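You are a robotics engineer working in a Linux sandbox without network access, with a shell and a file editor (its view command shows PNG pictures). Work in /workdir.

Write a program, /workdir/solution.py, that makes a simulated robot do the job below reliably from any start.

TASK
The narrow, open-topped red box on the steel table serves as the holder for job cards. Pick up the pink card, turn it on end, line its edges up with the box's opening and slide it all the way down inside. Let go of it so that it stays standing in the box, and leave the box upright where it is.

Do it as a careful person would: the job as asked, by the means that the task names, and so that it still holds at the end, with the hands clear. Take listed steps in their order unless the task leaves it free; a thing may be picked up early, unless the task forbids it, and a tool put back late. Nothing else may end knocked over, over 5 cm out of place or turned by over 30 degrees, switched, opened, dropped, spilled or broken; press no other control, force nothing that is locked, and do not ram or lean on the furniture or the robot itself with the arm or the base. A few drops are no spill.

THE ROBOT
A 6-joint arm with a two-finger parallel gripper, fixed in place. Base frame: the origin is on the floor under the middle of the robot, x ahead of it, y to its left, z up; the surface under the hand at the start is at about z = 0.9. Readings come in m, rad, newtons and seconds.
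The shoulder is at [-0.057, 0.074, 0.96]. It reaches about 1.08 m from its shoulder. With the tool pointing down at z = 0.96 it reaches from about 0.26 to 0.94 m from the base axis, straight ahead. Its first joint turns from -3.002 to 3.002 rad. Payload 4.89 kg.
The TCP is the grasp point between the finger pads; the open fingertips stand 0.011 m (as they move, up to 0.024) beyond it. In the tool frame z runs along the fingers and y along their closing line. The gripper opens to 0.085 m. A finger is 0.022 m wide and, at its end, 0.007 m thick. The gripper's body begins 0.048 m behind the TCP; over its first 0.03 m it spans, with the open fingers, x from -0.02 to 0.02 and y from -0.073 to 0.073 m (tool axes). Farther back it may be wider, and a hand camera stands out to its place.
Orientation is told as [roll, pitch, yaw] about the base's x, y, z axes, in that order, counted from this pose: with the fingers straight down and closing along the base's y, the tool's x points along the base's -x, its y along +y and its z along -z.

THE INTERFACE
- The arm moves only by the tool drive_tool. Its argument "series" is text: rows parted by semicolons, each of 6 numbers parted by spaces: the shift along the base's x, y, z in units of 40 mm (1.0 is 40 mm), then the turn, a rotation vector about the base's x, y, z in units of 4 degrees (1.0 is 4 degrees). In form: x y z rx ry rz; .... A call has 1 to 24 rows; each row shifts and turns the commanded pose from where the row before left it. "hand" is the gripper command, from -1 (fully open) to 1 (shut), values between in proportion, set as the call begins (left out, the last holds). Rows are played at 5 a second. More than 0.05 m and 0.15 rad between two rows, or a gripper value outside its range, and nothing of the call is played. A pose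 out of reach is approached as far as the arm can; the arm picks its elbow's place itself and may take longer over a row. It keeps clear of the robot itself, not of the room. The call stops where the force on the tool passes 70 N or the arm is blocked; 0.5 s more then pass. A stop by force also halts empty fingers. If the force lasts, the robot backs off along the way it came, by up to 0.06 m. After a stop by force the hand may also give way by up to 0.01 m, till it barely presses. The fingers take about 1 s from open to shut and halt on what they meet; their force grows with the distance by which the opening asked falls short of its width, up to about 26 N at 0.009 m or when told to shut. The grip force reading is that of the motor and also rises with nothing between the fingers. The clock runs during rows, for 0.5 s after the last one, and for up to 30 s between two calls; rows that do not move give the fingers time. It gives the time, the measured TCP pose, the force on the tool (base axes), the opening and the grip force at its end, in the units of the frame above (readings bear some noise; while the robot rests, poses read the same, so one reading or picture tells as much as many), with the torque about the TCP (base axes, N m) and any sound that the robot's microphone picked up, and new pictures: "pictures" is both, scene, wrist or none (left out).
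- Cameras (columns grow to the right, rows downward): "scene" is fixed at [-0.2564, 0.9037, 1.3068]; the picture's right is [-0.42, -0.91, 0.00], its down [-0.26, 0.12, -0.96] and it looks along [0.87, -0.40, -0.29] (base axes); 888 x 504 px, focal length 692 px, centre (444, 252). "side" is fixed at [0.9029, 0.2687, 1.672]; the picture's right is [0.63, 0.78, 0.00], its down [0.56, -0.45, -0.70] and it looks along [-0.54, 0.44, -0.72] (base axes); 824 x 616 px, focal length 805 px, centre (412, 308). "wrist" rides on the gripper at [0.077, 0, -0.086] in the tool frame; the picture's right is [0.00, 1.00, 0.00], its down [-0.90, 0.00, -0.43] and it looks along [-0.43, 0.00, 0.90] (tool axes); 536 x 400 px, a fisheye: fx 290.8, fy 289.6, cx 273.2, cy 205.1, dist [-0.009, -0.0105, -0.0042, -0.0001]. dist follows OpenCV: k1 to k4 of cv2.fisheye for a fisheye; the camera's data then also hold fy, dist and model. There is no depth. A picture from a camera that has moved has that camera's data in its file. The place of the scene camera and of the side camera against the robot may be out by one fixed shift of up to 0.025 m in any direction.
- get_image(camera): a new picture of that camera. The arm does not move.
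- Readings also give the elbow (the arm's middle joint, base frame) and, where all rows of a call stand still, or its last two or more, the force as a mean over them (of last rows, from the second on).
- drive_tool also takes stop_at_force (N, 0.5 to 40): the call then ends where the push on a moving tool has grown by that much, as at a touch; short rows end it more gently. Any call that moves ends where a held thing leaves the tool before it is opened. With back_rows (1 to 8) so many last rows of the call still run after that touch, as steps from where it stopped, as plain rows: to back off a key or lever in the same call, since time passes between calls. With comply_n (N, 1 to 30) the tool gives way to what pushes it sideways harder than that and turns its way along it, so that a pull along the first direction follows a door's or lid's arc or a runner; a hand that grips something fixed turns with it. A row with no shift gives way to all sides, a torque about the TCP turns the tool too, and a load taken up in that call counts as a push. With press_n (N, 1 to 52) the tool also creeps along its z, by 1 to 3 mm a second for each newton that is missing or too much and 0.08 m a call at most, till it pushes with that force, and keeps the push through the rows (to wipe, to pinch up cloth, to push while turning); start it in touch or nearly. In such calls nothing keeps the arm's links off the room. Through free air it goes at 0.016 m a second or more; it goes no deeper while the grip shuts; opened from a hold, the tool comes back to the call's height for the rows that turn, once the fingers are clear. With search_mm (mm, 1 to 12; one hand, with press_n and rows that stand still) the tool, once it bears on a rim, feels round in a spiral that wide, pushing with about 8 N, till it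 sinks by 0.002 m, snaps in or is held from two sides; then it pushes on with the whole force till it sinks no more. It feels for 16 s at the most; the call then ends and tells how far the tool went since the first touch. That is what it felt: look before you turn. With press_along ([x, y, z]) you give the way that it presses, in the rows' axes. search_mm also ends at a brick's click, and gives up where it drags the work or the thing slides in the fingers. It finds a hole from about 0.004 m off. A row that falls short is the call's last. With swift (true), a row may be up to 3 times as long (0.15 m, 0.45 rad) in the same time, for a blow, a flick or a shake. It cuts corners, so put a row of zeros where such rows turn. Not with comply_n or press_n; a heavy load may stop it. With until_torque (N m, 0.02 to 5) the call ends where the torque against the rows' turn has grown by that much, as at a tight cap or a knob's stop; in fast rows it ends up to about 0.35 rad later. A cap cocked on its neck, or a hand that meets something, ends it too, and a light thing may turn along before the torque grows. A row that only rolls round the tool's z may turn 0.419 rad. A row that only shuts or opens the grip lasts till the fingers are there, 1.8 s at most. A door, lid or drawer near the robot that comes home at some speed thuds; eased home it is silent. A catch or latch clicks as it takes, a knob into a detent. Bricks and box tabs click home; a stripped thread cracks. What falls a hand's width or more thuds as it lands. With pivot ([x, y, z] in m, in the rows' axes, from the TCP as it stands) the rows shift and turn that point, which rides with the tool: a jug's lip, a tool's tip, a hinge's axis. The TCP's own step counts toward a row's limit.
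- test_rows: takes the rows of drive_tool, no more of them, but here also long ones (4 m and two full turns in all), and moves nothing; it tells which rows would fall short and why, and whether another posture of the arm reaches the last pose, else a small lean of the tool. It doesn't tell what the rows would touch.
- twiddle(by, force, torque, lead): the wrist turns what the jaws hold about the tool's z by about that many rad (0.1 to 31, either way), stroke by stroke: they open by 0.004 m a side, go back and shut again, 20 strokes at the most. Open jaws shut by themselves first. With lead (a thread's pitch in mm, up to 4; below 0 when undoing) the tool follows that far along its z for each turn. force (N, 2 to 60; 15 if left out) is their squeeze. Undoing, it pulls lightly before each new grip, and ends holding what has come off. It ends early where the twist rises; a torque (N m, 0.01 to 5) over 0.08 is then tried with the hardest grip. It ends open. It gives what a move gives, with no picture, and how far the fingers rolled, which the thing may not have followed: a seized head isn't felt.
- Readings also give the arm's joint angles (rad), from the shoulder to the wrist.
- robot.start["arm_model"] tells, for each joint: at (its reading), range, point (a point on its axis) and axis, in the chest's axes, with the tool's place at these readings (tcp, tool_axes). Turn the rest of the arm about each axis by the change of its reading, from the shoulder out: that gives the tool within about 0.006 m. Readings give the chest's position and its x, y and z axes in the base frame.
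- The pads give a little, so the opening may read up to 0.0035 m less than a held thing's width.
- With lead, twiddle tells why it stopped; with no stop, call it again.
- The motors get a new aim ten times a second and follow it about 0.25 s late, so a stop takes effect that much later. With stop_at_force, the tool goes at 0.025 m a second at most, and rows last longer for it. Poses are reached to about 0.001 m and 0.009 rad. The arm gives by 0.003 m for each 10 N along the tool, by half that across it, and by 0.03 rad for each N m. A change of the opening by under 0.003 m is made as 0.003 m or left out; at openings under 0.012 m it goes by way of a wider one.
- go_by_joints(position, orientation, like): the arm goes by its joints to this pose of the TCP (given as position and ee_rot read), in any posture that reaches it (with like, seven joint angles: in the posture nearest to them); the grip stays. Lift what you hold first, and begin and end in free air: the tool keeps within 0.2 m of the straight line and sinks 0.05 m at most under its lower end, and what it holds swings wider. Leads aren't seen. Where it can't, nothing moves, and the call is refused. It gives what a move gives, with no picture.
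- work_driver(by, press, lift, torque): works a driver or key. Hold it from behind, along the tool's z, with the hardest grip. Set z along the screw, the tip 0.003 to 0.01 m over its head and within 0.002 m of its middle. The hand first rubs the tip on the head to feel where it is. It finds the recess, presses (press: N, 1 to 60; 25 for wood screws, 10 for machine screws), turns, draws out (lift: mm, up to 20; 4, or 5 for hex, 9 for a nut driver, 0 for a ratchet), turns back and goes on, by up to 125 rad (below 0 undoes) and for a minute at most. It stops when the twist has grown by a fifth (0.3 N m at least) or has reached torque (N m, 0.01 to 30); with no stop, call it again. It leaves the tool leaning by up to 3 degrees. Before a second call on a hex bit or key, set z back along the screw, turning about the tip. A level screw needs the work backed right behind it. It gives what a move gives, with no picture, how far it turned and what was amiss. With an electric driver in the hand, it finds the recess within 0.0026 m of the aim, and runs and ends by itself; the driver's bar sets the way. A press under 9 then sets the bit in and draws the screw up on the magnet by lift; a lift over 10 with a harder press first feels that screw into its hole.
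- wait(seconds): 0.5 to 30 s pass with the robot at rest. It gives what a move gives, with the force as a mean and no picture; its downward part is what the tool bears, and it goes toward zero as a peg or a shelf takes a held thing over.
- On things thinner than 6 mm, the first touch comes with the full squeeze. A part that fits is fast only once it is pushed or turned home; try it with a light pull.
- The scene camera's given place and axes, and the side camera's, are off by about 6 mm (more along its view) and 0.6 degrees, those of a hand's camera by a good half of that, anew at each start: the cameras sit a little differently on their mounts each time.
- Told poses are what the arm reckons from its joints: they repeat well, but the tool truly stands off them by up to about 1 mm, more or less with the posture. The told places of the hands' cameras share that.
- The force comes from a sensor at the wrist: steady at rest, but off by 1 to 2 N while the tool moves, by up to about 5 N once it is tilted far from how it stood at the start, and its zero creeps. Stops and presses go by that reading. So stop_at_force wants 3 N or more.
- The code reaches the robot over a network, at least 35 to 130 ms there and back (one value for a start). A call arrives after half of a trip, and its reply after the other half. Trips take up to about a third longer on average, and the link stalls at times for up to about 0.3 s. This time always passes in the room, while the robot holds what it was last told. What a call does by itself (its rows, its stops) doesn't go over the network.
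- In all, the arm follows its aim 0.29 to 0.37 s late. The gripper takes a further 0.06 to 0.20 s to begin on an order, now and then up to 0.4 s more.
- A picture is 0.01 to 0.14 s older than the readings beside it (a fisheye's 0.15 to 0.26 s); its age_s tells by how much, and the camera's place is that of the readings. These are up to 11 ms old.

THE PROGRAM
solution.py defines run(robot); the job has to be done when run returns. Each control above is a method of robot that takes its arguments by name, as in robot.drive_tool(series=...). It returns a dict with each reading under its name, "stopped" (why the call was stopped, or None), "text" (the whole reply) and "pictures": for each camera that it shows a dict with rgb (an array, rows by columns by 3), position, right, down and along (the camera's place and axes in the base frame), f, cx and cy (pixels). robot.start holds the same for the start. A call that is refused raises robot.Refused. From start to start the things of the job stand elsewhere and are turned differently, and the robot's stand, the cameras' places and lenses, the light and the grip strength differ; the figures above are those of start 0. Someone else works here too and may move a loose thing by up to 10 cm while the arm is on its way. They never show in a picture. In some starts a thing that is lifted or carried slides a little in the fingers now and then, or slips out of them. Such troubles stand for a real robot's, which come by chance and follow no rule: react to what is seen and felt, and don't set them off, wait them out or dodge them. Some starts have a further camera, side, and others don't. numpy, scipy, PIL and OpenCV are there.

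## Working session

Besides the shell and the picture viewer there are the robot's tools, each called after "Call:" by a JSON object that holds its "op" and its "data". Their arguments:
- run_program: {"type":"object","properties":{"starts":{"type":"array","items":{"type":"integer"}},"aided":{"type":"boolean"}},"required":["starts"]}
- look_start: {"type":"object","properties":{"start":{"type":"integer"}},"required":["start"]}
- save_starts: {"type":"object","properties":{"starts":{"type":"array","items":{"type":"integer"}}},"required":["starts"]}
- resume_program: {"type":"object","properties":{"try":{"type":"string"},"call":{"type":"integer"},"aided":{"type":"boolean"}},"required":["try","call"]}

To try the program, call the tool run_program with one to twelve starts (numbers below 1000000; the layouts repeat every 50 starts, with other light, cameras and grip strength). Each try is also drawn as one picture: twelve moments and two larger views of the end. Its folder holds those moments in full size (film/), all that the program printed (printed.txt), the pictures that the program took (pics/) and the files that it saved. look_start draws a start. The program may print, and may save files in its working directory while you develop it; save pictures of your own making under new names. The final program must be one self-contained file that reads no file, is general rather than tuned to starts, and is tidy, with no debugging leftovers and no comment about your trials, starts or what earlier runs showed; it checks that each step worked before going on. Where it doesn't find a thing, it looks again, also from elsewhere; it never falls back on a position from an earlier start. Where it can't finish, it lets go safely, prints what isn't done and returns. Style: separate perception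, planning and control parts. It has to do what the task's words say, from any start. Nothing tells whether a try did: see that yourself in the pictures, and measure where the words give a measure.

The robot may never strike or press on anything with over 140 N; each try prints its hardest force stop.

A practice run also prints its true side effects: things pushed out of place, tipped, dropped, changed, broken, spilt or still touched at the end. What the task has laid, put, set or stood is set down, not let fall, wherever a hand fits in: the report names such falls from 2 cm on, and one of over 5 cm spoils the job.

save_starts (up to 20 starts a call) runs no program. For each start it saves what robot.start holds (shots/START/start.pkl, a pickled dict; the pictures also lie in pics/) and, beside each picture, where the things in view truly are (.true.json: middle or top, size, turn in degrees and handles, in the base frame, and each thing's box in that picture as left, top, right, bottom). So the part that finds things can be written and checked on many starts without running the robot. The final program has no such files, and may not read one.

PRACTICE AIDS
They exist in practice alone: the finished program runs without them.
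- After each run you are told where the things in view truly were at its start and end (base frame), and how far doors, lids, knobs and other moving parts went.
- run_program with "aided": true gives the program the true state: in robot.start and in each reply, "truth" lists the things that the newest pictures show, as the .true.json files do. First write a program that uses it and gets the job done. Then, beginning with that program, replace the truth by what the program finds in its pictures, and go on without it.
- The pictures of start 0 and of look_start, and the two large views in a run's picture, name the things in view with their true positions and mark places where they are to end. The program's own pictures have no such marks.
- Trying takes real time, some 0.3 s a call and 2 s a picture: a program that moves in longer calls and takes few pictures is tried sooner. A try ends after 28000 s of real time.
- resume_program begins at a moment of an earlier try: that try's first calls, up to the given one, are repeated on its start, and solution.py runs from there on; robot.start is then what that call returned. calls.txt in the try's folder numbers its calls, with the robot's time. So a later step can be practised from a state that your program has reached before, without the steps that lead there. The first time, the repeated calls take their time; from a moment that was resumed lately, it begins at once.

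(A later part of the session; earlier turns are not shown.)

Call:
{"op": "run_program", "data": {"starts": [224,210,206,207,223,205,228,237,88,235], "aided": true}}

```text
start 224: the program ran to its end; ended at 940 s after 581 calls; force stops 0; side effects: none; picture: runs/044_start224/film.png
truly, at the start (base frame, m): job card middle [0.433, -0.293, 0.901], turned -66.0 degrees; tea box top [0.843, 0.158, 0.903], turned -160.0 degrees; tea box middle [0.843, 0.158, 0.939], turned -160.0 degrees
truly, at the end (base frame, m): job card middle [0.837, 0.182, 0.966], turned -69.0 degrees; tea box top [0.843, 0.158, 0.903], turned -160.0 degrees; tea box middle [0.843, 0.158, 0.939], turned -160.0 degrees; fixture test button middle [1.145, 0.05, 1.02], slid to -0.0 (shut 0.0, open 0.005)
truly, parts that move: caliper slide slides from 0 (shut) to 140 (open) mm: 0 at the start, 0 to 0 on the way, 0 at the end; fixture power switch turns from 0 (shut) to 90 (open) degrees: 0 at the start, 0 to 0 on the way, 0 at the end; fixture test button slides from 0 (shut) to 5 (open) mm: -0 at the start, -0 to -0 on the way, -0 at the end
Setback: the fingers didn't close on the card.
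Setback: a move was stopped (stopped in row 18: the held thing left the tool; the commanded pose is now the measured one).
Setback: a move was stopped (stopped in row 8: the held thing left the tool; the commanded pose is now the measured one).
Setback: a move was stopped (stopped in row 18: the held thing left the tool; the commanded pose is now the measured one).
Setback: a move was stopped (stopped in row 18: the held thing left the tool; the commanded pose is now the measured one).
Setback: a move was stopped (stopped in row 9: the held thing left the tool; the commanded pose is now the measured one).
Done: the card stands in the box.
END tilt 82 [0.903, 1.029]

start 210: the program ran to its end; ended at 156 s after 103 calls; force stops 0; side effects: none; picture: runs/044_start210/film.png
truly, at the start (base frame, m): job card middle [0.598, -0.216, 0.901], turned 117.0 degrees; tea box top [0.786, 0.29, 0.903], turned 119.0 degrees; tea box middle [0.786, 0.29, 0.939], turned 119.0 degrees
truly, at the end (base frame, m): job card middle [0.764, 0.279, 0.966], turned -151.0 degrees; tea box top [0.786, 0.29, 0.903], turned 119.0 degrees; tea box middle [0.786, 0.29, 0.939], turned 119.0 degrees; fixture power switch middle [1.095, 0.05, 1.024], turned to 0.0 degrees (shut 0.0, open 90.0); type plate middle [0.849, -0.17, 0.902], turned 0.0 degrees
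truly, parts that move: caliper slide slides from 0 (shut) to 140 (open) mm: 0 at the start, 0 to 0 on the way, 0 at the end; fixture power switch turns from 0 (shut) to 90 (open) degrees: 0 at the start, 0 to 0 on the way, 0 at the end; fixture test button slides from 0 (shut) to 5 (open) mm: -0 at the start, -0 to -0 on the way, -0 at the end
Done: the card stands in the box.
END tilt 98 [0.903, 1.029]

start 206: the program ran to its end; ended at 220 s after 138 calls; force stops 0; side effects: none; picture: runs/044_start206/film.png
truly, at the start (base frame, m): job card middle [0.669, 0.093, 0.901], turned 126.0 degrees; tea box top [0.58, 0.614, 0.903], turned -167.0 degrees
truly, at the end (base frame, m): job card middle [0.578, 0.638, 0.966], turned 103.0 degrees; tea box top [0.58, 0.614, 0.903], turned -167.0 degrees; tea box middle [0.58, 0.614, 0.939], turned -167.0 degrees
truly, parts that move: caliper slide slides from 0 (shut) to 140 (open) mm: 0 at the start, 0 to 0 on the way, 0 at the end
Done: the card stands in the box.
END tilt 99 [0.903, 1.029]

start 207: the program ran to its end; ended at 163 s after 109 calls; force stops 0; side effects: none; picture: runs/044_start207/film.png
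truly, at the start (base frame, m): job card middle [0.593, 0.369, 0.901], turned 21.0 degrees; type plate middle [0.6, 0.272, 0.902], turned 0.0 degrees
truly, at the end (base frame, m): job card middle [0.738, 0.504, 0.965], turned 70.0 degrees; tea box top [0.745, 0.527, 0.903], turned -20.0 degrees; tea box middle [0.745, 0.527, 0.939], turned -20.0 degrees; type plate middle [0.6, 0.272, 0.902], turned 0.0 degrees; fixture power switch middle [0.995, 0.65, 1.024], turned to 0.0 degrees (shut 0.0, open 90.0)
truly, parts that move: arbor press lever turns from 0 (shut) to 85 (open) degrees: -0 at the start, -0 to -0 on the way, -0 at the end; arbor press ram slides from 0 (shut) to 42 (open) mm: -0 at the start, -0 to -0 on the way, -0 at the end; fixture power switch turns from 0 (shut) to 90 (open) degrees: 0 at the start, 0 to 0 on the way, 0 at the end; fixture test button slides from 0 (shut) to 5 (open) mm: -0 at the start, -0 to -0 on the way, -0 at the end; front toggle clamp turns from 0 (shut) to 80 (open) degrees: -0 at the start, -0 to -0 on the way, -0 at the end
Done: the card stands in the box.
END tilt 78 [0.903, 1.027]

start 223: the program ran to its end; ended at 143 s after 90 calls; force stops 0; side effects: none; picture: runs/044_start223/film.png
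truly, at the start (base frame, m): job card middle [0.632, 0.033, 0.901], turned -95.0 degrees; tea box top [0.847, 0.059, 0.903], turned -87.0 degrees
truly, at the end (base frame, m): job card middle [0.824, 0.05, 0.965], turned 3.0 degrees; tea box top [0.847, 0.059, 0.903], turned -87.0 degrees; tea box middle [0.847, 0.059, 0.939], turned -87.0 degrees; type plate middle [0.791, -0.057, 0.902], turned -45.0 degrees
truly, parts that move: caliper slide slides from 0 (shut) to 140 (open) mm: 0 at the start, 0 to 0 on the way, 0 at the end; fixture power switch turns from 0 (shut) to 90 (open) degrees: 0 at the start, 0 to 0 on the way, 0 at the end
Done: the card stands in the box.
END tilt 79 [0.903, 1.028]

start 205: the program ran to its end; ended at 153 s after 98 calls; force stops 0; side effects: none; picture: runs/044_start205/film.png
truly, at the start (base frame, m): job card middle [0.493, 0.241, 0.901], turned 144.0 degrees; tea box middle [0.342, 0.514, 0.939], turned 8.0 degrees; type plate middle [0.6, 0.346, 0.902], turned 0.0 degrees
truly, at the end (base frame, m): job card middle [0.337, 0.538, 0.966], turned 98.0 degrees; tea box middle [0.342, 0.514, 0.939], turned 8.0 degrees; type plate middle [0.6, 0.346, 0.902], turned 0.0 degrees
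truly, parts that move: caliper slide slides from 0 (shut) to 140 (open) mm: 0 at the start, 0 to 0 on the way, 0 at the end
Done: the card stands in the box.
END tilt 97 [0.903, 1.029]

start 228: the program ran to its end; ended at 749 s after 438 calls; force stops 0; side effects: none; picture: runs/044_start228/film.png
truly, at the start (base frame, m): job card middle [0.522, -0.076, 0.901], turned -26.0 degrees; tea box top [0.843, 0.175, 0.903], turned 15.0 degrees
truly, at the end (base frame, m): job card middle [0.836, 0.199, 0.966], turned -75.0 degrees; tea box middle [0.843, 0.175, 0.939], turned 15.0 degrees; fixture test button middle [1.195, 0.1, 1.02], slid to -0.0 (shut 0.0, open 0.005)
truly, parts that move: fixture test button slides from 0 (shut) to 5 (open) mm: -0 at the start, -0 to -0 on the way, -0 at the end; fixture power switch turns from 0 (shut) to 90 (open) degrees: 0 at the start, 0 to 0 on the way, 0 at the end
Setback: a move was stopped (stopped in row 16: the held thing left the tool; the commanded pose is now the measured one).
Setback: a move was stopped (stopped in row 13: the held thing left the tool; the commanded pose is now the measured one).
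Setback: a move was stopped (stopped in row 16: the held thing left the tool; the commanded pose is now the measured one).
Setback: a move was stopped (stopped in row 16: the held thing left the tool; the commanded pose is now the measured one).
Setback: a move was stopped (stopped in row 24: the held thing left the tool; the commanded pose is now the measured one).
Done: the card stands in the box.
END tilt 98 [0.903, 1.029]

start 237: the program ran to its end; ended at 325 s after 215 calls; force stops 0; side effects: none; picture: runs/044_start237/film.png
truly, at the start (base frame, m): job card middle [0.412, 0.689, 0.901], turned 86.0 degrees; tea box top [0.567, 0.93, 0.903], turned -79.0 degrees
truly, at the end (base frame, m): job card middle [0.541, 0.938, 0.965], turned 11.0 degrees; tea box top [0.567, 0.93, 0.903], turned -79.0 degrees; tea box middle [0.567, 0.93, 0.939], turned -79.0 degrees; type plate middle [0.65, 0.557, 0.902], turned 0.0 degrees
truly, parts that move: fixture test button slides from 0 (shut) to 5 (open) mm: -0 at the start, -0 to -0 on the way, -0 at the end; fixture power switch turns from 0 (shut) to 90 (open) degrees: 0 at the start, 0 to 0 on the way, 0 at the end; caliper slide slides from 0 (shut) to 140 (open) mm: 0 at the start, 0 to 0 on the way, 0 at the end
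Setback: the card isn't where it was.
Setback: a move was stopped (stopped in row 5: the held thing left the tool; the commanded pose is now the measured one).
Done: the card stands in the box.
END tilt 79 [0.903, 1.028]

start 88: the program ran to its end; ended at 282 s after 183 calls; force stops 0; side effects: none; picture: runs/044_start88/film.png
truly, at the start (base frame, m): job card middle [0.51, 0.388, 0.901], turned 92.0 degrees; tea box top [0.35, 0.418, 0.903], turned 144.0 degrees; tea box middle [0.35, 0.418, 0.939], turned 144.0 degrees
truly, at the end (base frame, m): job card middle [0.366, 0.436, 0.966], turned 55.0 degrees; tea box middle [0.35, 0.418, 0.939], turned 144.0 degrees; type plate middle [0.65, 0.27, 0.902], turned 0.0 degrees
truly, parts that move: caliper slide slides from 0 (shut) to 140 (open) mm: 0 at the start, 0 to 0 on the way, 0 at the end
Setback: the fingers didn't close on the card.
Done: the card stands in the box.
END tilt 81 [0.903, 1.028]

start 235: the program ran to its end; ended at 256 s after 174 calls; force stops 0; side effects: none; picture: runs/044_start235/film.png
truly, at the start (base frame, m): job card middle [0.7, 0.46, 0.901], turned 176.0 degrees; tea box top [0.482, 0.523, 0.903], turned 60.0 degrees; tea box middle [0.482, 0.523, 0.939], turned 60.0 degrees
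truly, at the end (base frame, m): job card middle [0.461, 0.537, 0.966], turned 150.0 degrees; tea box top [0.482, 0.523, 0.903], turned 60.0 degrees; tea box middle [0.482, 0.523, 0.939], turned 60.0 degrees; type plate middle [0.7, 0.389, 0.902], turned 0.0 degrees
truly, parts that move: fixture power switch turns from 0 (shut) to 90 (open) degrees: 0 at the start, 0 to 0 on the way, 0 at the end; fixture test button slides from 0 (shut) to 5 (open) mm: -0 at the start, -0 to -0 on the way, -0 at the end; front toggle clamp turns from 0 (shut) to 80 (open) degrees: -0 at the start, -0 to -0 on the way, -0 at the end; arbor press ram slides from 0 (shut) to 42 (open) mm: -0 at the start, -0 to -0 on the way, -0 at the end
Done: the card stands in the box.
END tilt 84 [0.903, 1.029]
```

```bash
cd /workdir && for s in 224 228; do echo == $s; grep -E "plan_approach pick|INHAND|left the tool.*one ?$|left the tool.*thud|'hand': 1.0|Setback: the f" runs/044_start$s/dev.txt | grep -v "^Setback: a" | sed -e 's/ slide hold.*//' -e 's/; the commanded pose is now the measured one//' -e 's/stopped in//' -e 's/TRUE job card//' | grep -v "rows[4-7]  \[.* w 0.05" | uniq | cut -c1-170 | head -48; done
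```

```text
== 224
    plan_approach pick c2.07 y-0.24 yaw3 sl42 s-1
    plan_approach pick c2.16 y-0.21 yaw2 sl42 s-1
    #66 t101.5 rows6 {'hand': 1.0} [0.3471, -0.2143, 0.9026] F [0.2, 0.9, -0.9] w 0.0 29.5  
Setback: the fingers didn't close on the card.
    plan_approach pick c2.21 y-0.13 yaw2 sl42 s-1
    plan_approach pick c2.08 y-0.28 yaw3 sl42 s-1
    #116 t185.7 rows6 {'hand': 1.0} [0.353, -0.2914, 0.9026] F [0.5, 0.0, 0.1] w 0.0022 33.5  
       [ 0.401 -0.279  0.978] yaw 2.0 tilt 0 [0.976, 0.979] INHAND [-1.3 -2.  -0.4] ext 0.003
       [ 0.591 -0.119  0.983] yaw 73.0 tilt 90 [0.941, 1.026] INHAND [-0.2 -1.5  0.2] ext 0.085
    #120 t197.9 rows24  [0.7114, -0.0376, 1.0553] F [-0.1, 0.7, -0.6] w 0.0 32.0  row 18: the held thing left the tool 
    plan_approach pick c2.11 y-0.11 yaw3 sl42 s-1
    plan_approach pick c2.32 y-0.29 yaw3 sl42 s-1
    #211 t338.4 rows6 {'hand': 1.0} [0.3519, -0.2985, 0.9019] F [0.5, 0.5, -0.7] w 0.0022 33.7  
       [ 0.404 -0.287  0.978] yaw -178.0 tilt 180 [0.976, 0.979] INHAND [ 0.6 -0.7 -0.3] ext 0.002
       [ 0.598 -0.122  0.985] yaw -107.0 tilt 89 [0.943, 1.027] INHAND [ 1.   0.2 -0.1] ext 0.084
    #215 t348.3 rows24  [0.6397, -0.1412, 1.0258] F [-1.2, -0.3, 0.0] w 0.0 32.5  row 8: the held thing left the tool 
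       [ 0.625 -0.127  0.901] yaw -90.0 tilt 0 [0.9, 0.902] INHAND [ 10.3 -87.8 -55.2] ext 0.114
    plan_approach pick c2.11 y-0.11 yaw3 sl42 s-1
    plan_approach pick c2.32 y-0.29 yaw3 sl42 s-1
    #297 t478.5 rows6 {'hand': 1.0} [0.3537, -0.3004, 0.9021] F [0.9, 0.4, 0.2] w 0.0022 33.7  
       [ 0.402 -0.291  0.978] yaw 3.0 tilt 0 [0.976, 0.979] INHAND [-0.8 -0.   0.1] ext 0.003
    #300 t484.9 rows24  [0.5394, -0.2166, 0.9867] F [0.3, 0.3, 0.0] w 0.0 32.4  row 18: the held thing left the tool 
       [ 0.543 -0.169  0.901] yaw 36.0 tilt 0 [0.9, 0.902] INHAND [-15.4 -83.3   5.2] ext 0.078
    plan_approach pick c2.16 y-0.12 yaw3 sl42 s-1
    plan_approach pick c2.32 y-0.30 yaw3 sl42 s-1
    #380 t604.3 rows6 {'hand': 1.0} [0.3519, -0.3064, 0.903] F [0.7, 0.3, -0.6] w 0.0022 33.5  
       [ 0.404 -0.296  0.977] yaw 3.0 tilt 0 [0.976, 0.979] INHAND [ 0.9 -0.5  0.4] ext 0.003
       [ 0.587 -0.135  0.985] yaw 71.0 tilt 88 [0.943, 1.026] INHAND [1.4 0.6 0.1] ext 0.083
    #384 t616.1 rows24  [0.6973, -0.0497, 1.0523] F [-0.3, 0.0, -0.7] w 0.0 32.1  row 18: the held thing left the tool 
       [ 0.704 -0.094  0.901] yaw 116.0 tilt 180 [0.9, 0.902] INHAND [ 27.6 -92.3 -93. ] ext 0.134
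    plan_approach pick c2.05 y-0.11 yaw3 sl42 s-1
    plan_approach pick c2.32 y-0.29 yaw3 sl42 s-1
    #468 t748.1 rows6 {'hand': 1.0} [0.3528, -0.2993, 0.9027] F [1.8, 0.2, 0.0] w 0.0022 33.3  
       [ 0.402 -0.289  0.977] yaw -177.0 tilt 180 [0.975, 0.978] INHAND [-0.7 -0.5 -0.2] ext 0.002
       [ 0.579 -0.13   0.983] yaw -108.0 tilt 92 [0.942, 1.025] INHAND [ 0.6 -0.3  0.2] ext 0.082
    #472 t758.6 rows24  [0.6255, -0.1441, 1.0279] F [1.0, 0.3, 0.6] w 0.0 32.1  row 9: the held thing left the tool 
       [ 0.613 -0.13   0.901] yaw -88.0 tilt 0 [0.9, 0.902] INHAND [ 14.  -90.8 -49.8] ext 0.117
    plan_approach pick c2.11 y-0.11 yaw3 sl42 s-1
    plan_approach pick c2.32 y-0.29 yaw3 sl42 s-1
    #554 t889.3 rows6 {'hand': 1.0} [0.3534, -0.3016, 0.903] F [1.5, 0.8, -0.1] w 0.0022 34.0  
       [ 0.405 -0.291  0.978] yaw 3.0 tilt 0 [0.976, 0.979] INHAND [ 0.8 -0.4 -0.2] ext 0.002
       [ 0.6   -0.123  0.985] yaw 72.0 tilt 90 [0.942, 1.027] INHAND [ 0.6  0.6 -0.2] ext 0.084
       [0.752 0.022 1.05 ] yaw 129.0 tilt 104 [0.981, 1.118] INHAND [0.2 0.5 0.6] ext 0.137
       [0.777 0.144 1.086] yaw -70.0 tilt 86 [1.023, 1.15] INHAND [0.3 0.5 1.1] ext 0.127
       [0.777 0.143 1.086] yaw -70.0 tilt 86 [1.023, 1.15] INHAND [0.3 0.6 0.4] ext 0.127
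       [0.843 0.163 1.084] yaw -46.0 tilt 86 [1.02, 1.149] INHAND [ 3.9 -0.3  0.9] ext 0.127
       [0.84  0.169 1.002] yaw -46.0 tilt 86 [0.938, 1.067] INHAND [ 3.9 -0.3  1.3] ext 0.127
       [0.838 0.176 0.967] yaw -47.0 tilt 86 [0.903, 1.032] INHAND [ 4.  -0.4  0.6] ext 0.127
== 228
    plan_approach pick c2.03 y-0.08 yaw1 sl42 s-1
    plan_approach pick c2.01 y-0.08 yaw3 sl42 s-1
    plan_approach pick c1.99 y-0.10 yaw3 sl42 s-1
    #83 t125.3 rows6 {'hand': 1.0} [0.3944, -0.1088, 0.9025] F [6.4, -10.7, 0.3] w 0.0024 27.8  
       [ 0.446 -0.098  0.978] yaw 3.0 tilt 0 [0.977, 0.979] INHAND [ 0.2  0.4 -0. ] ext 0.002
       [ 0.593 -0.053  0.983] yaw 69.0 tilt 90 [0.945, 1.021] INHAND [ 0.7 -0.1 -0.1] ext 0.077
    #87 t137.0 rows24  [0.6679, -0.0414, 1.0486] F [2.9, -2.7, 0.2] w 0.0 25.5  row 16: the held thing left the tool 
       [ 0.669 -0.068  0.901] yaw 114.0 tilt 180 [0.9, 0.902] INHAND [ 32.5 -92.5 -73.6] ext 0.135
    plan_approach pick c2.01 y-0.08 yaw3 sl42 s-1
    #153 t245.5 rows6 {'hand': 1.0} [0.3935, -0.0909, 0.9023] F [5.2, -10.8, -0.3] w 0.0024 27.5  
       [ 0.444 -0.08   0.977] yaw -177.0 tilt 180 [0.976, 0.979] INHAND [-0.4 -0.1  0.4] ext 0.003
       [ 0.603 -0.027  0.987] yaw -111.0 tilt 88 [0.947, 1.026] INHAND [0.1 0.3 0.4] ext 0.079
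    #157 t256.7 rows24  [0.6692, -0.0188, 1.0307] F [2.1, -3.9, 0.9] w 0.0 27.4  row 13: the held thing left the tool 
       [ 0.681 -0.009  0.901] yaw -71.0 tilt 0 [0.9, 0.902] INHAND [ 19.2 -89.2 -51.7] ext 0.118
    plan_approach pick c2.16 y-0.11 yaw3 sl42 s-1
    #215 t353.3 rows6 {'hand': 1.0} [0.3942, -0.1213, 0.9023] F [5.6, -11.2, -0.3] w 0.0024 27.3  
       [ 0.446 -0.108  0.977] yaw 3.0 tilt 0 [0.976, 0.979] INHAND [ 0.5 -1.2  0.4] ext 0.002
       [ 0.594 -0.073  0.981] yaw 68.0 tilt 90 [0.943, 1.02] INHAND [ 0.1 -1.7 -0.4] ext 0.076
    #219 t364.9 rows24  [0.6676, -0.056, 1.0473] F [2.6, -2.3, 0.7] w 0.0 26.9  row 16: the held thing left the tool 
       [ 0.674 -0.089  0.901] yaw 114.0 tilt 180 [0.9, 0.902] INHAND [ 23.8 -98.9 -74.2] ext 0.134
    plan_approach pick c1.99 y-0.10 yaw3 sl42 s-1
    #285 t474.5 rows6 {'hand': 1.0} [0.3946, -0.1103, 0.903] F [5.5, -10.5, -0.6] w 0.0024 27.7  
       [ 0.446 -0.1    0.978] yaw -177.0 tilt 180 [0.976, 0.979] INHAND [ 1.   0.6 -0.5] ext 0.002
       [ 0.611 -0.034  0.988] yaw -110.0 tilt 87 [0.95, 1.026] INHAND [ 0.9  0.7 -0.1] ext 0.077
    #289 t486.2 rows24  [0.7002, 0.0101, 1.0432] F [3.0, -3.3, 0.2] w 0.0 27.2  row 16: the held thing left the tool 
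       [ 0.72  -0.003  0.901] yaw -55.0 tilt 0 [0.9, 0.902] INHAND [ 27.  -91.2 -69.8] ext 0.126
    plan_approach pick c2.13 y-0.08 yaw3 sl42 s-1
    #347 t581.9 rows6 {'hand': 1.0} [0.3938, -0.0864, 0.9027] F [5.4, -10.1, 0.0] w 0.0024 28.0  
       [ 0.443 -0.076  0.978] yaw 3.0 tilt 0 [0.976, 0.979] INHAND [-1.   0.2 -0.6] ext 0.003
       [ 0.605 -0.027  0.983] yaw 69.0 tilt 92 [0.943, 1.023] INHAND [-0.5 -4.2  0.2] ext 0.080
    #351 t595.2 rows24  [0.7469, 0.0448, 1.0966] F [1.6, -4.0, -0.5] w 0.0 27.0  row 24: the held thing left the tool 
       [0.713 0.045 0.901] yaw 86.0 tilt 180 [0.9, 0.902] INHAND [139.3   0.7 -56. ] ext 0.136
    plan_approach pick c2.28 y-0.06 yaw7 sl42 s-1
    #411 t696.8 rows6 {'hand': 1.0} [0.3941, -0.0717, 0.9024] F [5.8, -11.2, -0.7] w 0.0024 27.8  
       [ 0.443 -0.058  0.977] yaw 7.0 tilt 180 [0.975, 0.979] INHAND [-0.2  0.3  0. ] ext 0.003
       [ 0.605 -0.027  0.987] yaw 71.0 tilt 87 [0.948, 1.026] INHAND [-0.8  0.1  0.3] ext 0.077
       [0.75  0.058 1.051] yaw 121.0 tilt 77 [0.983, 1.118] INHAND [-0.3  0.4  0.1] ext 0.136
       [0.775 0.166 1.088] yaw -64.0 tilt 94 [1.024, 1.152] INHAND [-0.2  0.3 -0.7] ext 0.127
       [0.775 0.166 1.088] yaw -65.0 tilt 94 [1.024, 1.152] INHAND [-0.2  0.2 -0.5] ext 0.127
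       [0.841 0.178 1.087] yaw -70.0 tilt 94 [1.024, 1.151] INHAND [ 0.1  0.6 -0.5] ext 0.127
       [0.839 0.187 1.005] yaw -71.0 tilt 94 [0.941, 1.069] INHAND [-0.3 -0.  -0.1] ext 0.127
       [0.837 0.195 0.967] yaw -72.0 tilt 94 [0.903, 1.03] INHAND [-0.7  0.5 -0. ] ext 0.127
       [0.837 0.195 0.967] yaw -73.0 tilt 94 [0.903, 1.03] INHAND [-0.6  0.4 -0.1] ext 0.127
```

```bash
cd /workdir && for s in 224 88; do echo == $s; grep -B14 -A16 -m1 "Setback: the fingers didn" runs/044_start$s/dev.txt | grep -E "TRUE job|hand|look_at_card|stop_at" | cut -c1-150; done; grep -B5 -A3 -m1 "#83 t125" runs/044_start228/dev.txt | cut -c1-150;  grep -E "plan_approach|Setback|<+ (slide|look_at_card)|test_rows" runs/044_start88/dev.txt | sed -e 's/| box.*| edge/| edge/' -e 's/| werr.*//' | cut -c1-200
```

```text
== 224
    #60 t84.8 rows6 {'hand': 0.58} [0.4302, -0.2031, 1.0718] F [-0.3, -0.2, -0.4] w 0.0185 0.2  
      TRUE job card [ 0.464 -0.215  0.901] yaw 1.0 tilt 0 [0.9, 0.902] 
    #65 t99.2 rows19 {'stop_at_force': 4.0} [0.347, -0.2143, 0.9026] F [0.0, 0.5, -0.9] w 0.0185 0.0  
    #66 t101.5 rows6 {'hand': 1.0} [0.3471, -0.2143, 0.9026] F [0.2, 0.9, -0.9] w 0.0 29.5  
> clear_hand
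    #67 t103.8 rows6 {'hand': 0.58} [0.3471, -0.2143, 0.9026] F [-0.1, 1.1, -0.7] w 0.0181 0.1  
< clear_hand cpu 0.0 | card err -65.2 10.1 mm 1.3 deg | box err 2.8 -0.7 mm 0.2 deg | edge 0.3747 2.43 depth 0.0151 | werr [ 3.5641 -1.4911 -1.2149]
== 88
    #100 t138.1 rows6 {'hand': 0.58} [0.3201, 0.8024, 1.07] F [-0.9, -0.4, 0.9] w 0.0184 0.1  
      TRUE job card [0.359 0.764 0.901] yaw 169.0 tilt 0 [0.9, 0.902] 
    #105 t152.5 rows20 {'stop_at_force': 4.0} [0.2331, 0.8298, 0.9023] F [0.6, -0.8, 2.8] w 0.0184 0.1  
    #106 t154.9 rows6 {'hand': 1.0} [0.2331, 0.8298, 0.9023] F [0.7, -0.7, 2.6] w 0.0 18.5  
> clear_hand
    #107 t157.2 rows6 {'hand': 0.58} [0.2331, 0.8298, 0.9023] F [0.5, -0.7, 2.8] w 0.018 0.0  
< clear_hand cpu 0.0 | card err -74.0 65.5 mm 1.3 deg | box err 0.5 -1.4 mm 0.4 deg | edge 0.3046 2.48 depth 0.0161 | werr [-0.1345  0.3292 -8.0635]
    #79 t114.1 rows24  [0.3444, -0.1111, 0.9623] F [5.7, -10.3, 0.4] w 0.0184 0.0  
    #80 t116.3 rows7  [0.3458, -0.1348, 0.9725] F [6.0, -11.2, -0.7] w 0.0184 0.1  
    #81 t118.3 rows6  [0.3457, -0.1351, 0.9029] F [6.0, -10.7, -0.1] w 0.0184 0.0  
>>>>> grasp
    #82 t122.9 rows19 {'stop_at_force': 4.0} [0.3942, -0.1086, 0.9025] F [5.9, -10.5, -0.7] w 0.0184 0.0  
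    #83 t125.3 rows6 {'hand': 1.0} [0.3944, -0.1088, 0.9025] F [6.4, -10.7, 0.3] w 0.0024 27.8  
      TRUE job card [ 0.446 -0.098  0.902] yaw 3.0 tilt 0 [0.901, 0.904] 
    #84 t127.1 rows5  [0.3953, -0.1084, 0.978] F [5.6, -11.0, -0.7] w 0.0024 28.3  
      TRUE job card [ 0.446 -0.098  0.978] yaw 3.0 tilt 0 [0.977, 0.979] INHAND [ 0.2  0.4 -0. ] ext 0.002
    plan_approach pick c2.66 y0.24 yaw-4 sl42 s1 slide hold 180 (0.509 0.388 93) (0.489 0.328 78) (0.409 0.248 33) (0.346 0.238 -4) (0.301 0.238 -4)
    plan_approach pick c4.13 y-0.25 yaw6 sl42 s-1 slide hold 180 (0.509 0.388 93) (0.509 0.288 93) (0.439 0.148 85) (0.369 0.008 78) (0.369 -0.212 33) (0.377 -0.248 6) (0.332 -0.250 6)
    plan_approach pick c3.45 y0.83 yaw-10 sl42 s-1 slide hold 180 (0.509 0.388 -87) (0.509 0.448 -87) (0.420 0.639 -48) (0.330 0.831 -10) (0.285 0.829 -10)
    plan_approach pick c3.45 y0.83 yaw-10 sl42 s-1 slide hold 180 (0.509 0.388 -87) (0.509 0.448 -87) (0.420 0.639 -48) (0.330 0.831 -10) (0.285 0.829 -10)
    plan_approach pick c3.45 y0.83 yaw-10 sl42 s-1 slide hold 180 (0.509 0.388 -87) (0.489 0.608 -87) (0.409 0.708 -50) (0.329 0.808 -12) (0.330 0.831 -10) (0.285 0.829 -10)
<<<<< slide cpu 0.3 | card err 0.9 -0.5 mm 0.2 deg | edge 0.3046 2.48 depth 0.0169 
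<<<<< look_at_card cpu 0.2 | card err 0.0 -0.5 mm 0.3 deg | edge 0.3046 2.48 depth 0.0161 
Setback: the fingers didn't close on the card.
<<<< look_at_card cpu 0.4 | card err 0.6 -0.6 mm 0.5 deg | edge 0.3046 2.48 depth 0.0877 
    plan_approach pick c6.21 y0.82 yaw-20 sl52 s-1 slide hold 180 (0.360 0.763 -10) (0.330 0.822 -20) (0.285 0.820 -20)
    plan_approach pick c6.21 y0.82 yaw-20 sl52 s-1 slide hold 180 (0.360 0.763 -10) (0.330 0.822 -20) (0.285 0.820 -20)
<<<<< slide cpu 0.1 | card err 0.6 0.6 mm 0.6 deg | edge 0.3043 2.46 depth 0.0173 
<<<<< look_at_card cpu 0.2 | card err 0.0 -0.5 mm 0.5 deg | edge 0.3043 2.46 depth 0.0166 
```

```bash
cd /workdir && wc -l src/*.py && cat src/d_control.py
```

```text
  121 src/a_geometry.py
  134 src/b2_perception.py
  401 src/b_perception.py
  617 src/c_planning.py
  556 src/d_control.py
 1829 total
# ======================================================================================
# Control
# ======================================================================================

ATTEMPTS = 10
SEARCH_MIDDLE = (0.5, 0.25)     # the card is looked for within this circle on the table
SEARCH_RADIUS = 0.85
EMPTY_WIDTH = 0.0007            # shut jaws read less than this with nothing between them
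PRESS_FORCE = 11.0
TOUCH_FORCE = 4.0
FAR_LEAN = 0.57                 # a card that spans the box from wall to wall leans more than this
SIDE_STEP = (-0.055, -0.05, 0)  # from one view of a pair to the other, in the edge's frame
STILL = np.zeros(6)


class Setback(Exception):
    """A step didn't work."""


class NoRoute(Setback):
    """A move couldn't be planned, so nothing has moved."""


class Mover:
    """Plays paths on the robot and keeps its latest readings."""

    def __init__(self, robot):
        self.robot = robot
        self.arm = Arm(robot.start)
        self.opening = FULL_OPENING
        self._note(robot.start)

    def _note(self, reply):
        axes = Rotation.from_euler("xyz", reply["ee_rot"]).as_matrix() @ TOOL_DOWN
        self.tool = Pose(np.array(reply["position"]), axes)
        self.joints = np.array(reply["joint angles"])[self.arm.moving]
        self.width = reply["gripper_width"]
        return reply["stopped"]

    def _rows(self, poses, shift, angle):
        """Rows from where the tool stands through the poses, none longer than the given steps."""
        dense = sweep([self.tool, *poses], shift / 4, angle / 4)
        rows, last = [], dense[0]
        for pose, following in zip(dense[1:], [*dense[2:], None]):
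            if (following is None or np.linalg.norm(following.p - last.p) > shift
                    or np.linalg.norm(last.turn_to(following)) > angle):
                rows.append(np.append((pose.p - last.p) / 0.04, last.turn_to(pose) / np.radians(4)))
                last = pose
        return rows

    @staticmethod
    def _series(rows):
        return ";".join(" ".join(f"{value:.5f}" for value in row) for row in rows)

    def _play(self, rows, **options):
        """Play the rows; returns why the robot stopped early, or None."""
        for first in range(0, len(rows), 24):
            reply = self.robot.drive_tool(series=self._series(rows[first:first + 24]), **options)
            if self._note(reply):
                return reply["stopped"]
        return None

    def can_follow(self, poses):
        """Whether the robot itself finds the poses in reach."""
        rows = self._rows(poses, 0.04, 0.13)
        if len(rows) > 24:
            rows = self._rows(poses, 0.04 * len(rows) / 17, 0.13 * len(rows) / 17)[:24]
        return not self.robot.test_rows(series=self._series(rows)).get("would fall short")

    def move(self, *poses, shift=0.03, angle=0.1):
        """Go through the poses in free air."""
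        stopped = self._play(self._rows(poses, shift, angle) + [STILL])
        if stopped:
            raise Setback(f"a move was stopped ({stopped})")
        if (np.linalg.norm(poses[-1].p - self.tool.p) > 0.012
                or np.linalg.norm(self.tool.turn_to(poses[-1])) > 0.06):
            raise Setback("the arm fell short of a pose")

    def feel(self, *poses, shift=0.003):
        """Go slowly through the poses; True if something was touched on the way."""
        return bool(self._play(self._rows(poses, shift, 0.02), stop_at_force=TOUCH_FORCE))

    def press(self, *poses):
        """Push down, while going through the poses if there are any; False if stopped early."""
        rows = self._rows(poses, 0.008, 0.05) + [STILL] if poses else [STILL] * 6
        return not self._play(rows, press_n=PRESS_FORCE, press_along=[0, 0, -1])

    def lift_off(self):
        """End a press gently. The robot takes the card for a held thing and stops as it stays."""
        self._play(self._rows([self.tool.shifted(0.015 * UP)], 0.003, 0.1))
        self.move(self.tool.shifted(0.05 * UP))

    def set_opening(self, opening):
        self.opening = opening
        self._play([STILL] * 6, hand=1 - 2 * opening / FULL_OPENING)

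    def rest(self):
        self._note(self.robot.wait(seconds=0.5))


class Eyes:
    """The cameras, with what has been learnt of how they sit."""

    def __init__(self, robot, mover):
        self.robot, self.mover = robot, mover
        pictures = robot.start["pictures"]
        self.fixed_names = [name for name in ("side", "scene") if name in pictures]
        self.wrist_error = np.zeros(3)
        self.mount = mover.tool.inverse() @ View(pictures["wrist"]).pose

    def _picture(self, name):
        return self.robot.get_image(camera=name)["pictures"][name]

    def wrist(self):
        self.mover.rest()
        shift = self.mover.tool.R @ self.mount.R @ self.wrist_error
        return View(self._picture("wrist"), shift, self.mover.tool, self.mover.width)

    def correct_wrist(self, error, views):
        """Allow for an error in the wrist camera's place from now on, and in the views given."""
        self.wrist_error += error
        for view in views:
            view.pose = view.pose.shifted(view.pose.R @ error)

    def fixed(self):
        return [View(self._picture(name)) for name in self.fixed_names]


class Job:
    """The steps of the job. Each checks its outcome and raises Setback if it didn't work."""

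    def __init__(self, robot):
        self.mover = Mover(robot)
        self.eyes = Eyes(robot, self.mover)
        self.card = self.box = self.edge = self.table = None
        self.box_measured = False
        self.stretches = []     # the parts of the table's edge that have been measured closely
        self.shunned = []       # places at the edge where the card couldn't be taken
        self.pick = None        # where and how the card is to be taken
        self.grip = None        # the held card in the tool frame
        self.taken = None       # the tool's pose when it took the card at the table's edge
        self.held_width = None  # the jaws' opening when they last took the card
        self.stood_again = False
        self.stalls = 0         # slides in a row that left the card where it was
        self.way_out = []       # poses that lead from a tight place to free air

    @property
    def space(self):
        mover = self.mover
        return Space(mover.arm, mover.opening, self.edge, self.box, self.card, self.grip).widened()

    # ---- getting about ----

    def travel(self, goals):
        """Go to the first of the joint goals that a clear route leads to."""
        for goal in goals[:5]:
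            route = plan_route(self.space, self.mover.joints, goal)
            poses = [] if route is None else [self.mover.arm.pose(joints) for joints in route]
            if poses and self.mover.can_follow(poses):
                speed = 1.0 if self.grip is None else 0.7
                return self.mover.move(*poses, shift=0.04 * speed, angle=0.13 * speed)
        raise NoRoute("no clear route was found")

    def travel_to(self, pose):
        goal = self.mover.arm.solve(pose)
        self.travel([] if goal is None else [goal])

    def look(self, target, distance, lines, **options):
        self.travel(plan_look(self.space, self.eyes.mount, self.mover.joints, lines, target, distance,
                              **options))
        return self.eyes.wrist()

    def look_down(self, place, facing=None):
        return self.look(np.array([*place[:2], TABLE_Z]), 0.28, sight_lines(0.0, 0.25), facing=facing)

    def second_view(self, shift):
        """Step aside for another view, as nearly by the shift as there is room for."""
        for angle in np.radians([0, 40, -40, 80, -80, 130, -130, 180]):
            pose = self.mover.tool.shifted(turn(UP, angle) @ shift)
            if self.space.follow([pose], 0.02) is not None and self.mover.can_follow([pose]):
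                self.mover.move(pose)
                return self.eyes.wrist()
        raise NoRoute("there is no room for a second view")

    def map_pair(self, first, shift):
        views = [first, self.second_view(shift)]
        self.table.add(views, self.card, self.box)
        return views

    # ---- finding things ----

    def spot_things(self):
        """Rough places of the card and the box, looking from elsewhere while one is missing."""
        card, boxes = None, []
        for bearing in (None, 0.7, 0.0, 1.2, -0.6):
            if bearing is None:
                views = [self.eyes.wrist()]
            else:
                place = turn(UP, bearing) @ [0.62, 0.0, 0.0] + TABLE_Z * UP
                views = [self.look(place, 0.45, sight_lines(0.3, 0.5), lift=0.15)]
            views += self.eyes.fixed()
            if not self.box_measured:
                boxes += [box for view in views for box in spot_boxes(view)]
                self.box = max(boxes, key=lambda box: box[1])[0] if boxes else self.box
            cards = (find_card(view, card_plane(SEARCH_MIDDLE), SEARCH_RADIUS) for view in views)
            card = card or next(filter(None, cards), None)
            if card and (boxes or self.box_measured):
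                self.card = lying(card.pose)
                return
        raise Setback(f"the {'box' if card else 'card'} wasn't found")

    def measure_card(self, view):
        if self.box_measured:
            mask_box(view, self.box)
        found = find_card(view, card_plane(self.card.p), 0.16)
        if not found:
            raise Setback("the card isn't where it was")
        self.card = lying(found.pose)
        return found

    def survey(self):
        """Measure the card from two sides, which also sets the wrist camera right, then map the
        table from there to its edge."""
        outward, sideways = np.array([-1.0, 0.0, 0.0]), np.array([0.0, 1.0, 0.0])
        views = [self.look_down(self.card.p + 0.03 * outward + 0.03 * sideways, -outward)]
        self.measure_card(views[0])
        views.append(self.second_view(0.045 * outward - 0.06 * sideways))
        sightings = [(views[1], self.measure_card(views[1]))]
        view = self.look_down(self.card.p - 0.07 * outward - 0.03 * sideways, outward)
        sightings.append((view, self.measure_card(view)))
        error = wrist_camera_error(sightings)
        if np.linalg.norm(error[:2]) > 0.015:
            raise Setback("the card was moved")
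        self.eyes.correct_wrist(error, views)
        view = self.eyes.wrist()
        self.measure_card(view)
        self.table, self.stretches = TableMap(), []
        self.table.add(views, self.card, self.box)
        for zigzag in (1, -1) * 4:
            _, view = self.map_pair(view, 0.07 * outward + 0.055 * zigzag * sideways)
            self.edge = self.table.rough_edge()
            if self.edge and self.space.depth(view.pose.p) < 0.13:
                return
        if self.edge is None:
            raise Setback("the table's edge wasn't found")

    def map_around(self, place):
        view = self.look_down(place + 0.05 * self.edge.R[:, 0], -self.edge.R[:, 0])
        return self.map_pair(view, self.edge.R @ SIDE_STEP)

    def edge_known_at(self, place):
        return any(abs(stretch.to_local(place)[1]) < 0.2 for stretch in self.stretches)

    def measure_edge(self, near):
        """Fit the table's edge close to a place, from another spot along it if need be."""
        for aside in (0.03, 0.12, -0.08):
            with contextlib.suppress(NoRoute):
                views = self.map_around(near + self.edge.R @ [0.045, aside, 0.0])
                if not self.stretches:
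                    self.edge = self.table.rough_edge() or self.edge
                stretch = fit_edge(views, self.edge, self.card)
                if stretch:
                    self.stretches.append(stretch)
                    self.edge = join_edges(self.stretches)
                    return
        self.shunned.append(near)
        self.edge = self.edge if self.stretches else None
        raise Setback("the table's edge couldn't be measured")

    def look_round_box(self, lift):
        """Views of the box from up to three sides, as far apart as the arm's reach allows. Those
        that face its long walls come first."""
        lines, sides = sorted(sight_lines(0.6, 0.8), key=lambda line: -abs(line @ self.box.R[:, 1])), []
        for likeness in (0.7, 0.7, 0.7, 0.95, 0.95):
            fresh = [line for line in lines
                     if all(unit(line[:2]) @ side < likeness for side in sides)]
            with contextlib.suppress(NoRoute):
                view = self.look(self.box.p + 0.055 * UP, 0.31, fresh, lift=lift)
                sides.append(unit((self.box.p - view.pose.p)[:2]))
                yield view
            if len(sides) == 3:
                return

    def measure_box(self):
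        self.box_measured = False
        for view in self.look_round_box(0.33):
            box = find_box(view, self.box.p)
            if box:
                self.box, self.box_measured = box, True
                return
        raise Setback("the box isn't where it was")

    def inspect_box(self):
        """The card's pose if it rests in, on or against the box; else None."""
        self.card = card_in_box(self.box, 0.0, 1, 0.0, (0.0, 0.0), FLOOR_HEIGHT)
        views = list(self.look_round_box(0.2))
        self.box = refit_box(views, self.box)
        card = find_card_at_box(views, self.box) if len(views) > 1 else None
        self.card = card if card and is_propped(self.box, card) else None
        return self.card

    # ---- sliding the card over the edge ----

    def look_at_card(self):
        """Measure the card and, if it has far to go, map the table on its way."""
        view = self.look_down(self.card.p + 0.04 * self.edge.R[:, 0], -self.edge.R[:, 0])
        self.measure_card(view)
        self.card = self.card.nearest_twin(self.edge)
        if self.space.depth(self.card.p) > 0.1:
            with contextlib.suppress(NoRoute):
                self.map_pair(view, self.edge.R @ SIDE_STEP)

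    def card_stayed(self):
        """Measure the card under the fingers; False if it isn't seen close to where it should be."""
        view, expected = self.eyes.wrist(), self.card
        mask_box(view, self.box)
        found = fit_card(view, expected.shifted(CARD_HALF[2] * UP), visible=0.25)
        self.card = lying(found.pose) if found else expected
        return bool(found) and apart(self.card, expected) < 0.012

    def drag(self, goal):
        hold = self.card.inverse() @ self.mover.tool
        went = self.mover.press(*[pose @ hold for pose in sweep([self.card, goal])])
        self.card = self.mover.tool @ hold.inverse()
        return went

    def drag_into_view(self, goal):
        """If the box hides the card's outline, take one short step that keeps far from the edge."""
        step = self.card.towards(goal, min(1.0, 0.04 / apart(self.card, goal)))
        if view_is_blocked(self.space, self.card, self.mover.tool) and self.space.depth(step.p) > 0.08:
            self.drag(step)

    def slide(self, plan):
        """Drag the card with the fingertips, leg by leg, for as long as it is seen to follow."""
        mover = self.mover
        mover.set_opening(SLIDE_OPENING)
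        self.card = plan.cards[0]
        self.travel_to((self.card @ plan.hold).shifted(HOVER * UP))
        if not self.card_stayed() and not view_is_blocked(self.space, self.card, mover.tool):
            return
        tool = self.card @ plan.hold
        self.way_out = [tool.shifted(HOVER * UP)]
        mover.move(tool.shifted(0.03 * UP))
        if not mover.feel(tool.shifted(-0.008 * UP)) or mover.tool.p[2] > tool.p[2] + 0.007:
            raise Setback("the card doesn't lie flat on the table")
        self.way_out = []
        for goal in plan.cards[1:] if mover.press() else []:
            if apart(self.card, goal) < 0.005:
                continue
            if not self.card_stayed():
                self.drag_into_view(goal)
                break
            if not self.drag(goal):
                break
        mover.lift_off()

    def ready_to_take(self):
        return (self.edge.to_local(self.card.p)[0] < MIDDLE_INSIDE + 0.005 and grasp_joints(
            self.space, self.card, self.pick.side, grip_for(self.pick.slant)) is not None)

    def choose_slide(self):
        """Plan a slide, and plan again after each look that its way or its end still needs."""
        for _ in range(10):
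            self.pick, slide = plan_approach(self.space, self.table, self.shunned, self.stalls)
            if slide is None:
                break
            unseen = blind_spot(self.space, self.table, slide)
            if self.pick and not self.edge_known_at(self.pick.card.p):
                self.measure_edge(self.pick.card.p)
            elif unseen is not None:
                self.table.waive(unseen)
                with contextlib.suppress(NoRoute):
                    self.map_around(unseen)
            else:
                return slide
        raise Setback("no way to the table's edge was found")

    def bring_to_edge(self):
        """Slide the card, and look at it, until it overhangs the edge where it can be taken."""
        for _ in range(8):
            slide = self.choose_slide()
            self.slide(slide)
            self.look_at_card()
            if self.pick and self.ready_to_take():
                return
            before = slide.cards[0]
            self.stalls = self.stalls + 1 if apart(self.card.nearest_twin(before), before) < 0.01 else 0
        raise Setback("the card didn't come to lie over the edge")

    # ---- taking it and standing it in the box ----

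    def grasp(self, grip, tool, lifted):
        """Put the open fingers over the card's end, shut them and lift."""
        mover = self.mover
        if mover.feel(tool):
            raise Setback("the fingers met something on their way to the card")
        mover.set_opening(0.0)
        if not EMPTY_WIDTH < mover.width < 0.006:
            raise Setback("the fingers didn't close on the card")
        self.card, self.grip, self.held_width, self.way_out = None, grip, mover.width, []
        mover.move(lifted, shift=0.02)

    def take_at_edge(self):
        grip = grip_for(self.pick.slant)
        self.taken = gripped_pose(self.card, self.pick.side, grip)
        before, above, lifted = edge_waypoints(self.edge, self.taken)
        self.mover.set_opening(APPROACH_OPENING)
        self.travel_to(above)
        self.mover.move(before, shift=0.015)
        self.way_out = [before, above]
        self.grasp(grip, self.taken, lifted)

    def take_from_table(self):
        """Find the lying card, bring it to the table's edge and take it there by its faces."""
        self.spot_things()
        if self.edge is None:
            self.survey()
        else:
            self.look_at_card()
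        self.measure_box()
        if not any(plan_insertions(self.space, self.box, grip_for(slant)) for slant in SLANTS):
            raise Setback("the box is out of reach")
        self.bring_to_edge()
        try:
            self.take_at_edge()
        except Setback:
            self.shunned.append(self.pick.card.p)
            self.stretches = []
            raise

    def take_from_box(self):
        """Take a card that has come to rest in, on or against the box."""
        plan = plan_regrasp(self.space, self.card)
        if plan is None:
            raise Setback("the card leans on the box with no end free to take")
        grip, (before, tool, lifted) = plan
        self.mover.set_opening(REGRASP_OPENING)
        self.travel_to(before)
        self.taken, self.way_out = None, [before]
        self.grasp(grip, tool, lifted)

    def holds_card(self):
        return self.grip is not None and self.mover.width > EMPTY_WIDTH

    def insertions(self):
        plans = plan_insertions(self.space, self.box, self.grip)
        if not plans:
            raise Setback("the box is out of reach with this grip")
        return sorted(plans, key=lambda plan: insertion_cost(plan, self.mover.joints))

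    def line_up(self):
        """Carry the card over the box, making sure that this is still there; returns the way in."""
        arm = self.mover.arm
        self.travel([joints for plan in self.insertions() for joints in viewpoints(arm, plan)])
        box = fit_box(self.eyes.wrist(), self.box, support=0.7)
        if box is None or apart(box, self.box) > 0.01:
            self.measure_box()
        elif abs(self.box.to_local(box.p)[1]) > 0.003:
            self.box = box
        plan = self.insertions()[0]
        self.travel_to(plan.poses[0])
        return plan

    def lower(self, poses):
        """Slide the card down until it meets something; True if that is the box's floor."""
        mover = self.mover
        touched = mover.feel(*poses, poses[-1].shifted(-0.014 * UP), shift=0.004)
        view = self.eyes.wrist()
        if not self.holds_card():
            raise Setback("the card slipped out of the fingers")
        if not touched or mover.tool.p[2] > poses[-1].p[2] + 0.04:
            return False
        box, quality = match_box(view, self.box.p, 0.06)
        return quality > 0.5 and np.linalg.norm(box.p - self.box.p) < 0.03

    def insert(self):
        """Stand the card in the box. As it may have slid in the fingers, a try that catches on the
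        way is followed by ones that aim nearer to one end of the opening. The farthest of them comes
        first if the jaws have closed further, for then they hold only the card's very edge."""
        mover, aims = self.mover, [0.0, 0.018, -0.018, 0.05]
        while aims:
            plan = self.line_up()
            aim = aims.pop(-1 if mover.width < self.held_width - 0.0006 else 0)
            poses = [pose.shifted(aim * plan.card.R[:, 1]) for pose in plan.poses]
            if self.lower(poses):
                offset = mover.tool.p - plan.poses[-1].p
                self.let_go(RELEASE_OPENING, [pose.shifted(offset) for pose in plan.retreat])
                return
            passed = [pose for pose in poses[:0:-1] if pose.p[2] > mover.tool.p[2]]
            mover.move(*passed, poses[0], shift=0.012)
        raise Setback("the card didn't reach the box's floor")

    def card_stands(self):
        card = self.inspect_box()
        return card is not None and stands_in(self.box, card)

    def stand_card(self):
        if self.card is not None and is_propped(self.box, self.card):
            self.take_from_box()
        else:
            self.take_from_table()
        self.insert()
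        if not self.card_stands():
            raise Setback("the card isn't seen standing in the box")

    # ---- the whole, and the way back from a setback ----

    def attempt(self):
        """Do what is left of the job. A card that has tipped far over in the box is stood once more."""
        if self.held_width is None or not self.card_stands():
            self.stand_card()
        if abs(self.card.R[2, 0]) < np.cos(FAR_LEAN) and not self.stood_again:
            self.stood_again = True
            self.stand_card()

    def let_go(self, opening, way_out):
        """Open the fingers if they are shut, and take the hand away."""
        self.grip, self.way_out = None, []
        if self.mover.opening == 0.0:
            self.mover.set_opening(opening)
        self.mover.move(*way_out, shift=0.012)

    def put_back(self):
        """Lay a held card down where it was taken."""
        if self.holds_card() and self.taken:
            before, above, lifted = edge_waypoints(self.edge, self.taken)
            self.travel_to(lifted)
            self.mover.feel(self.taken)
            self.let_go(APPROACH_OPENING, [before, above])

    def clear_hand(self):
        """Set a card that is still held on whatever lies below it, and lift the hand clear."""
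        tool = self.mover.tool
        if self.holds_card():
            self.mover.feel(tool.shifted((TABLE_Z - tool.p[2]) * UP))
        self.let_go(APPROACH_OPENING, self.way_out or [tool.shifted(0.04 * UP)])


def succeeds(robot, step):
    try:
        step()
        return True
    except (Setback, robot.Refused) as setback:
        print(f"Setback: {setback}.")
        return False


def run(robot):
    job = Job(robot)
    for _ in range(ATTEMPTS):
        if succeeds(robot, job.attempt):
            print("Done: the card stands in the box.")
            return
        succeeds(robot, job.put_back)
        succeeds(robot, job.clear_hand)
    print("Not done: the card isn't seen standing in the box.")
```

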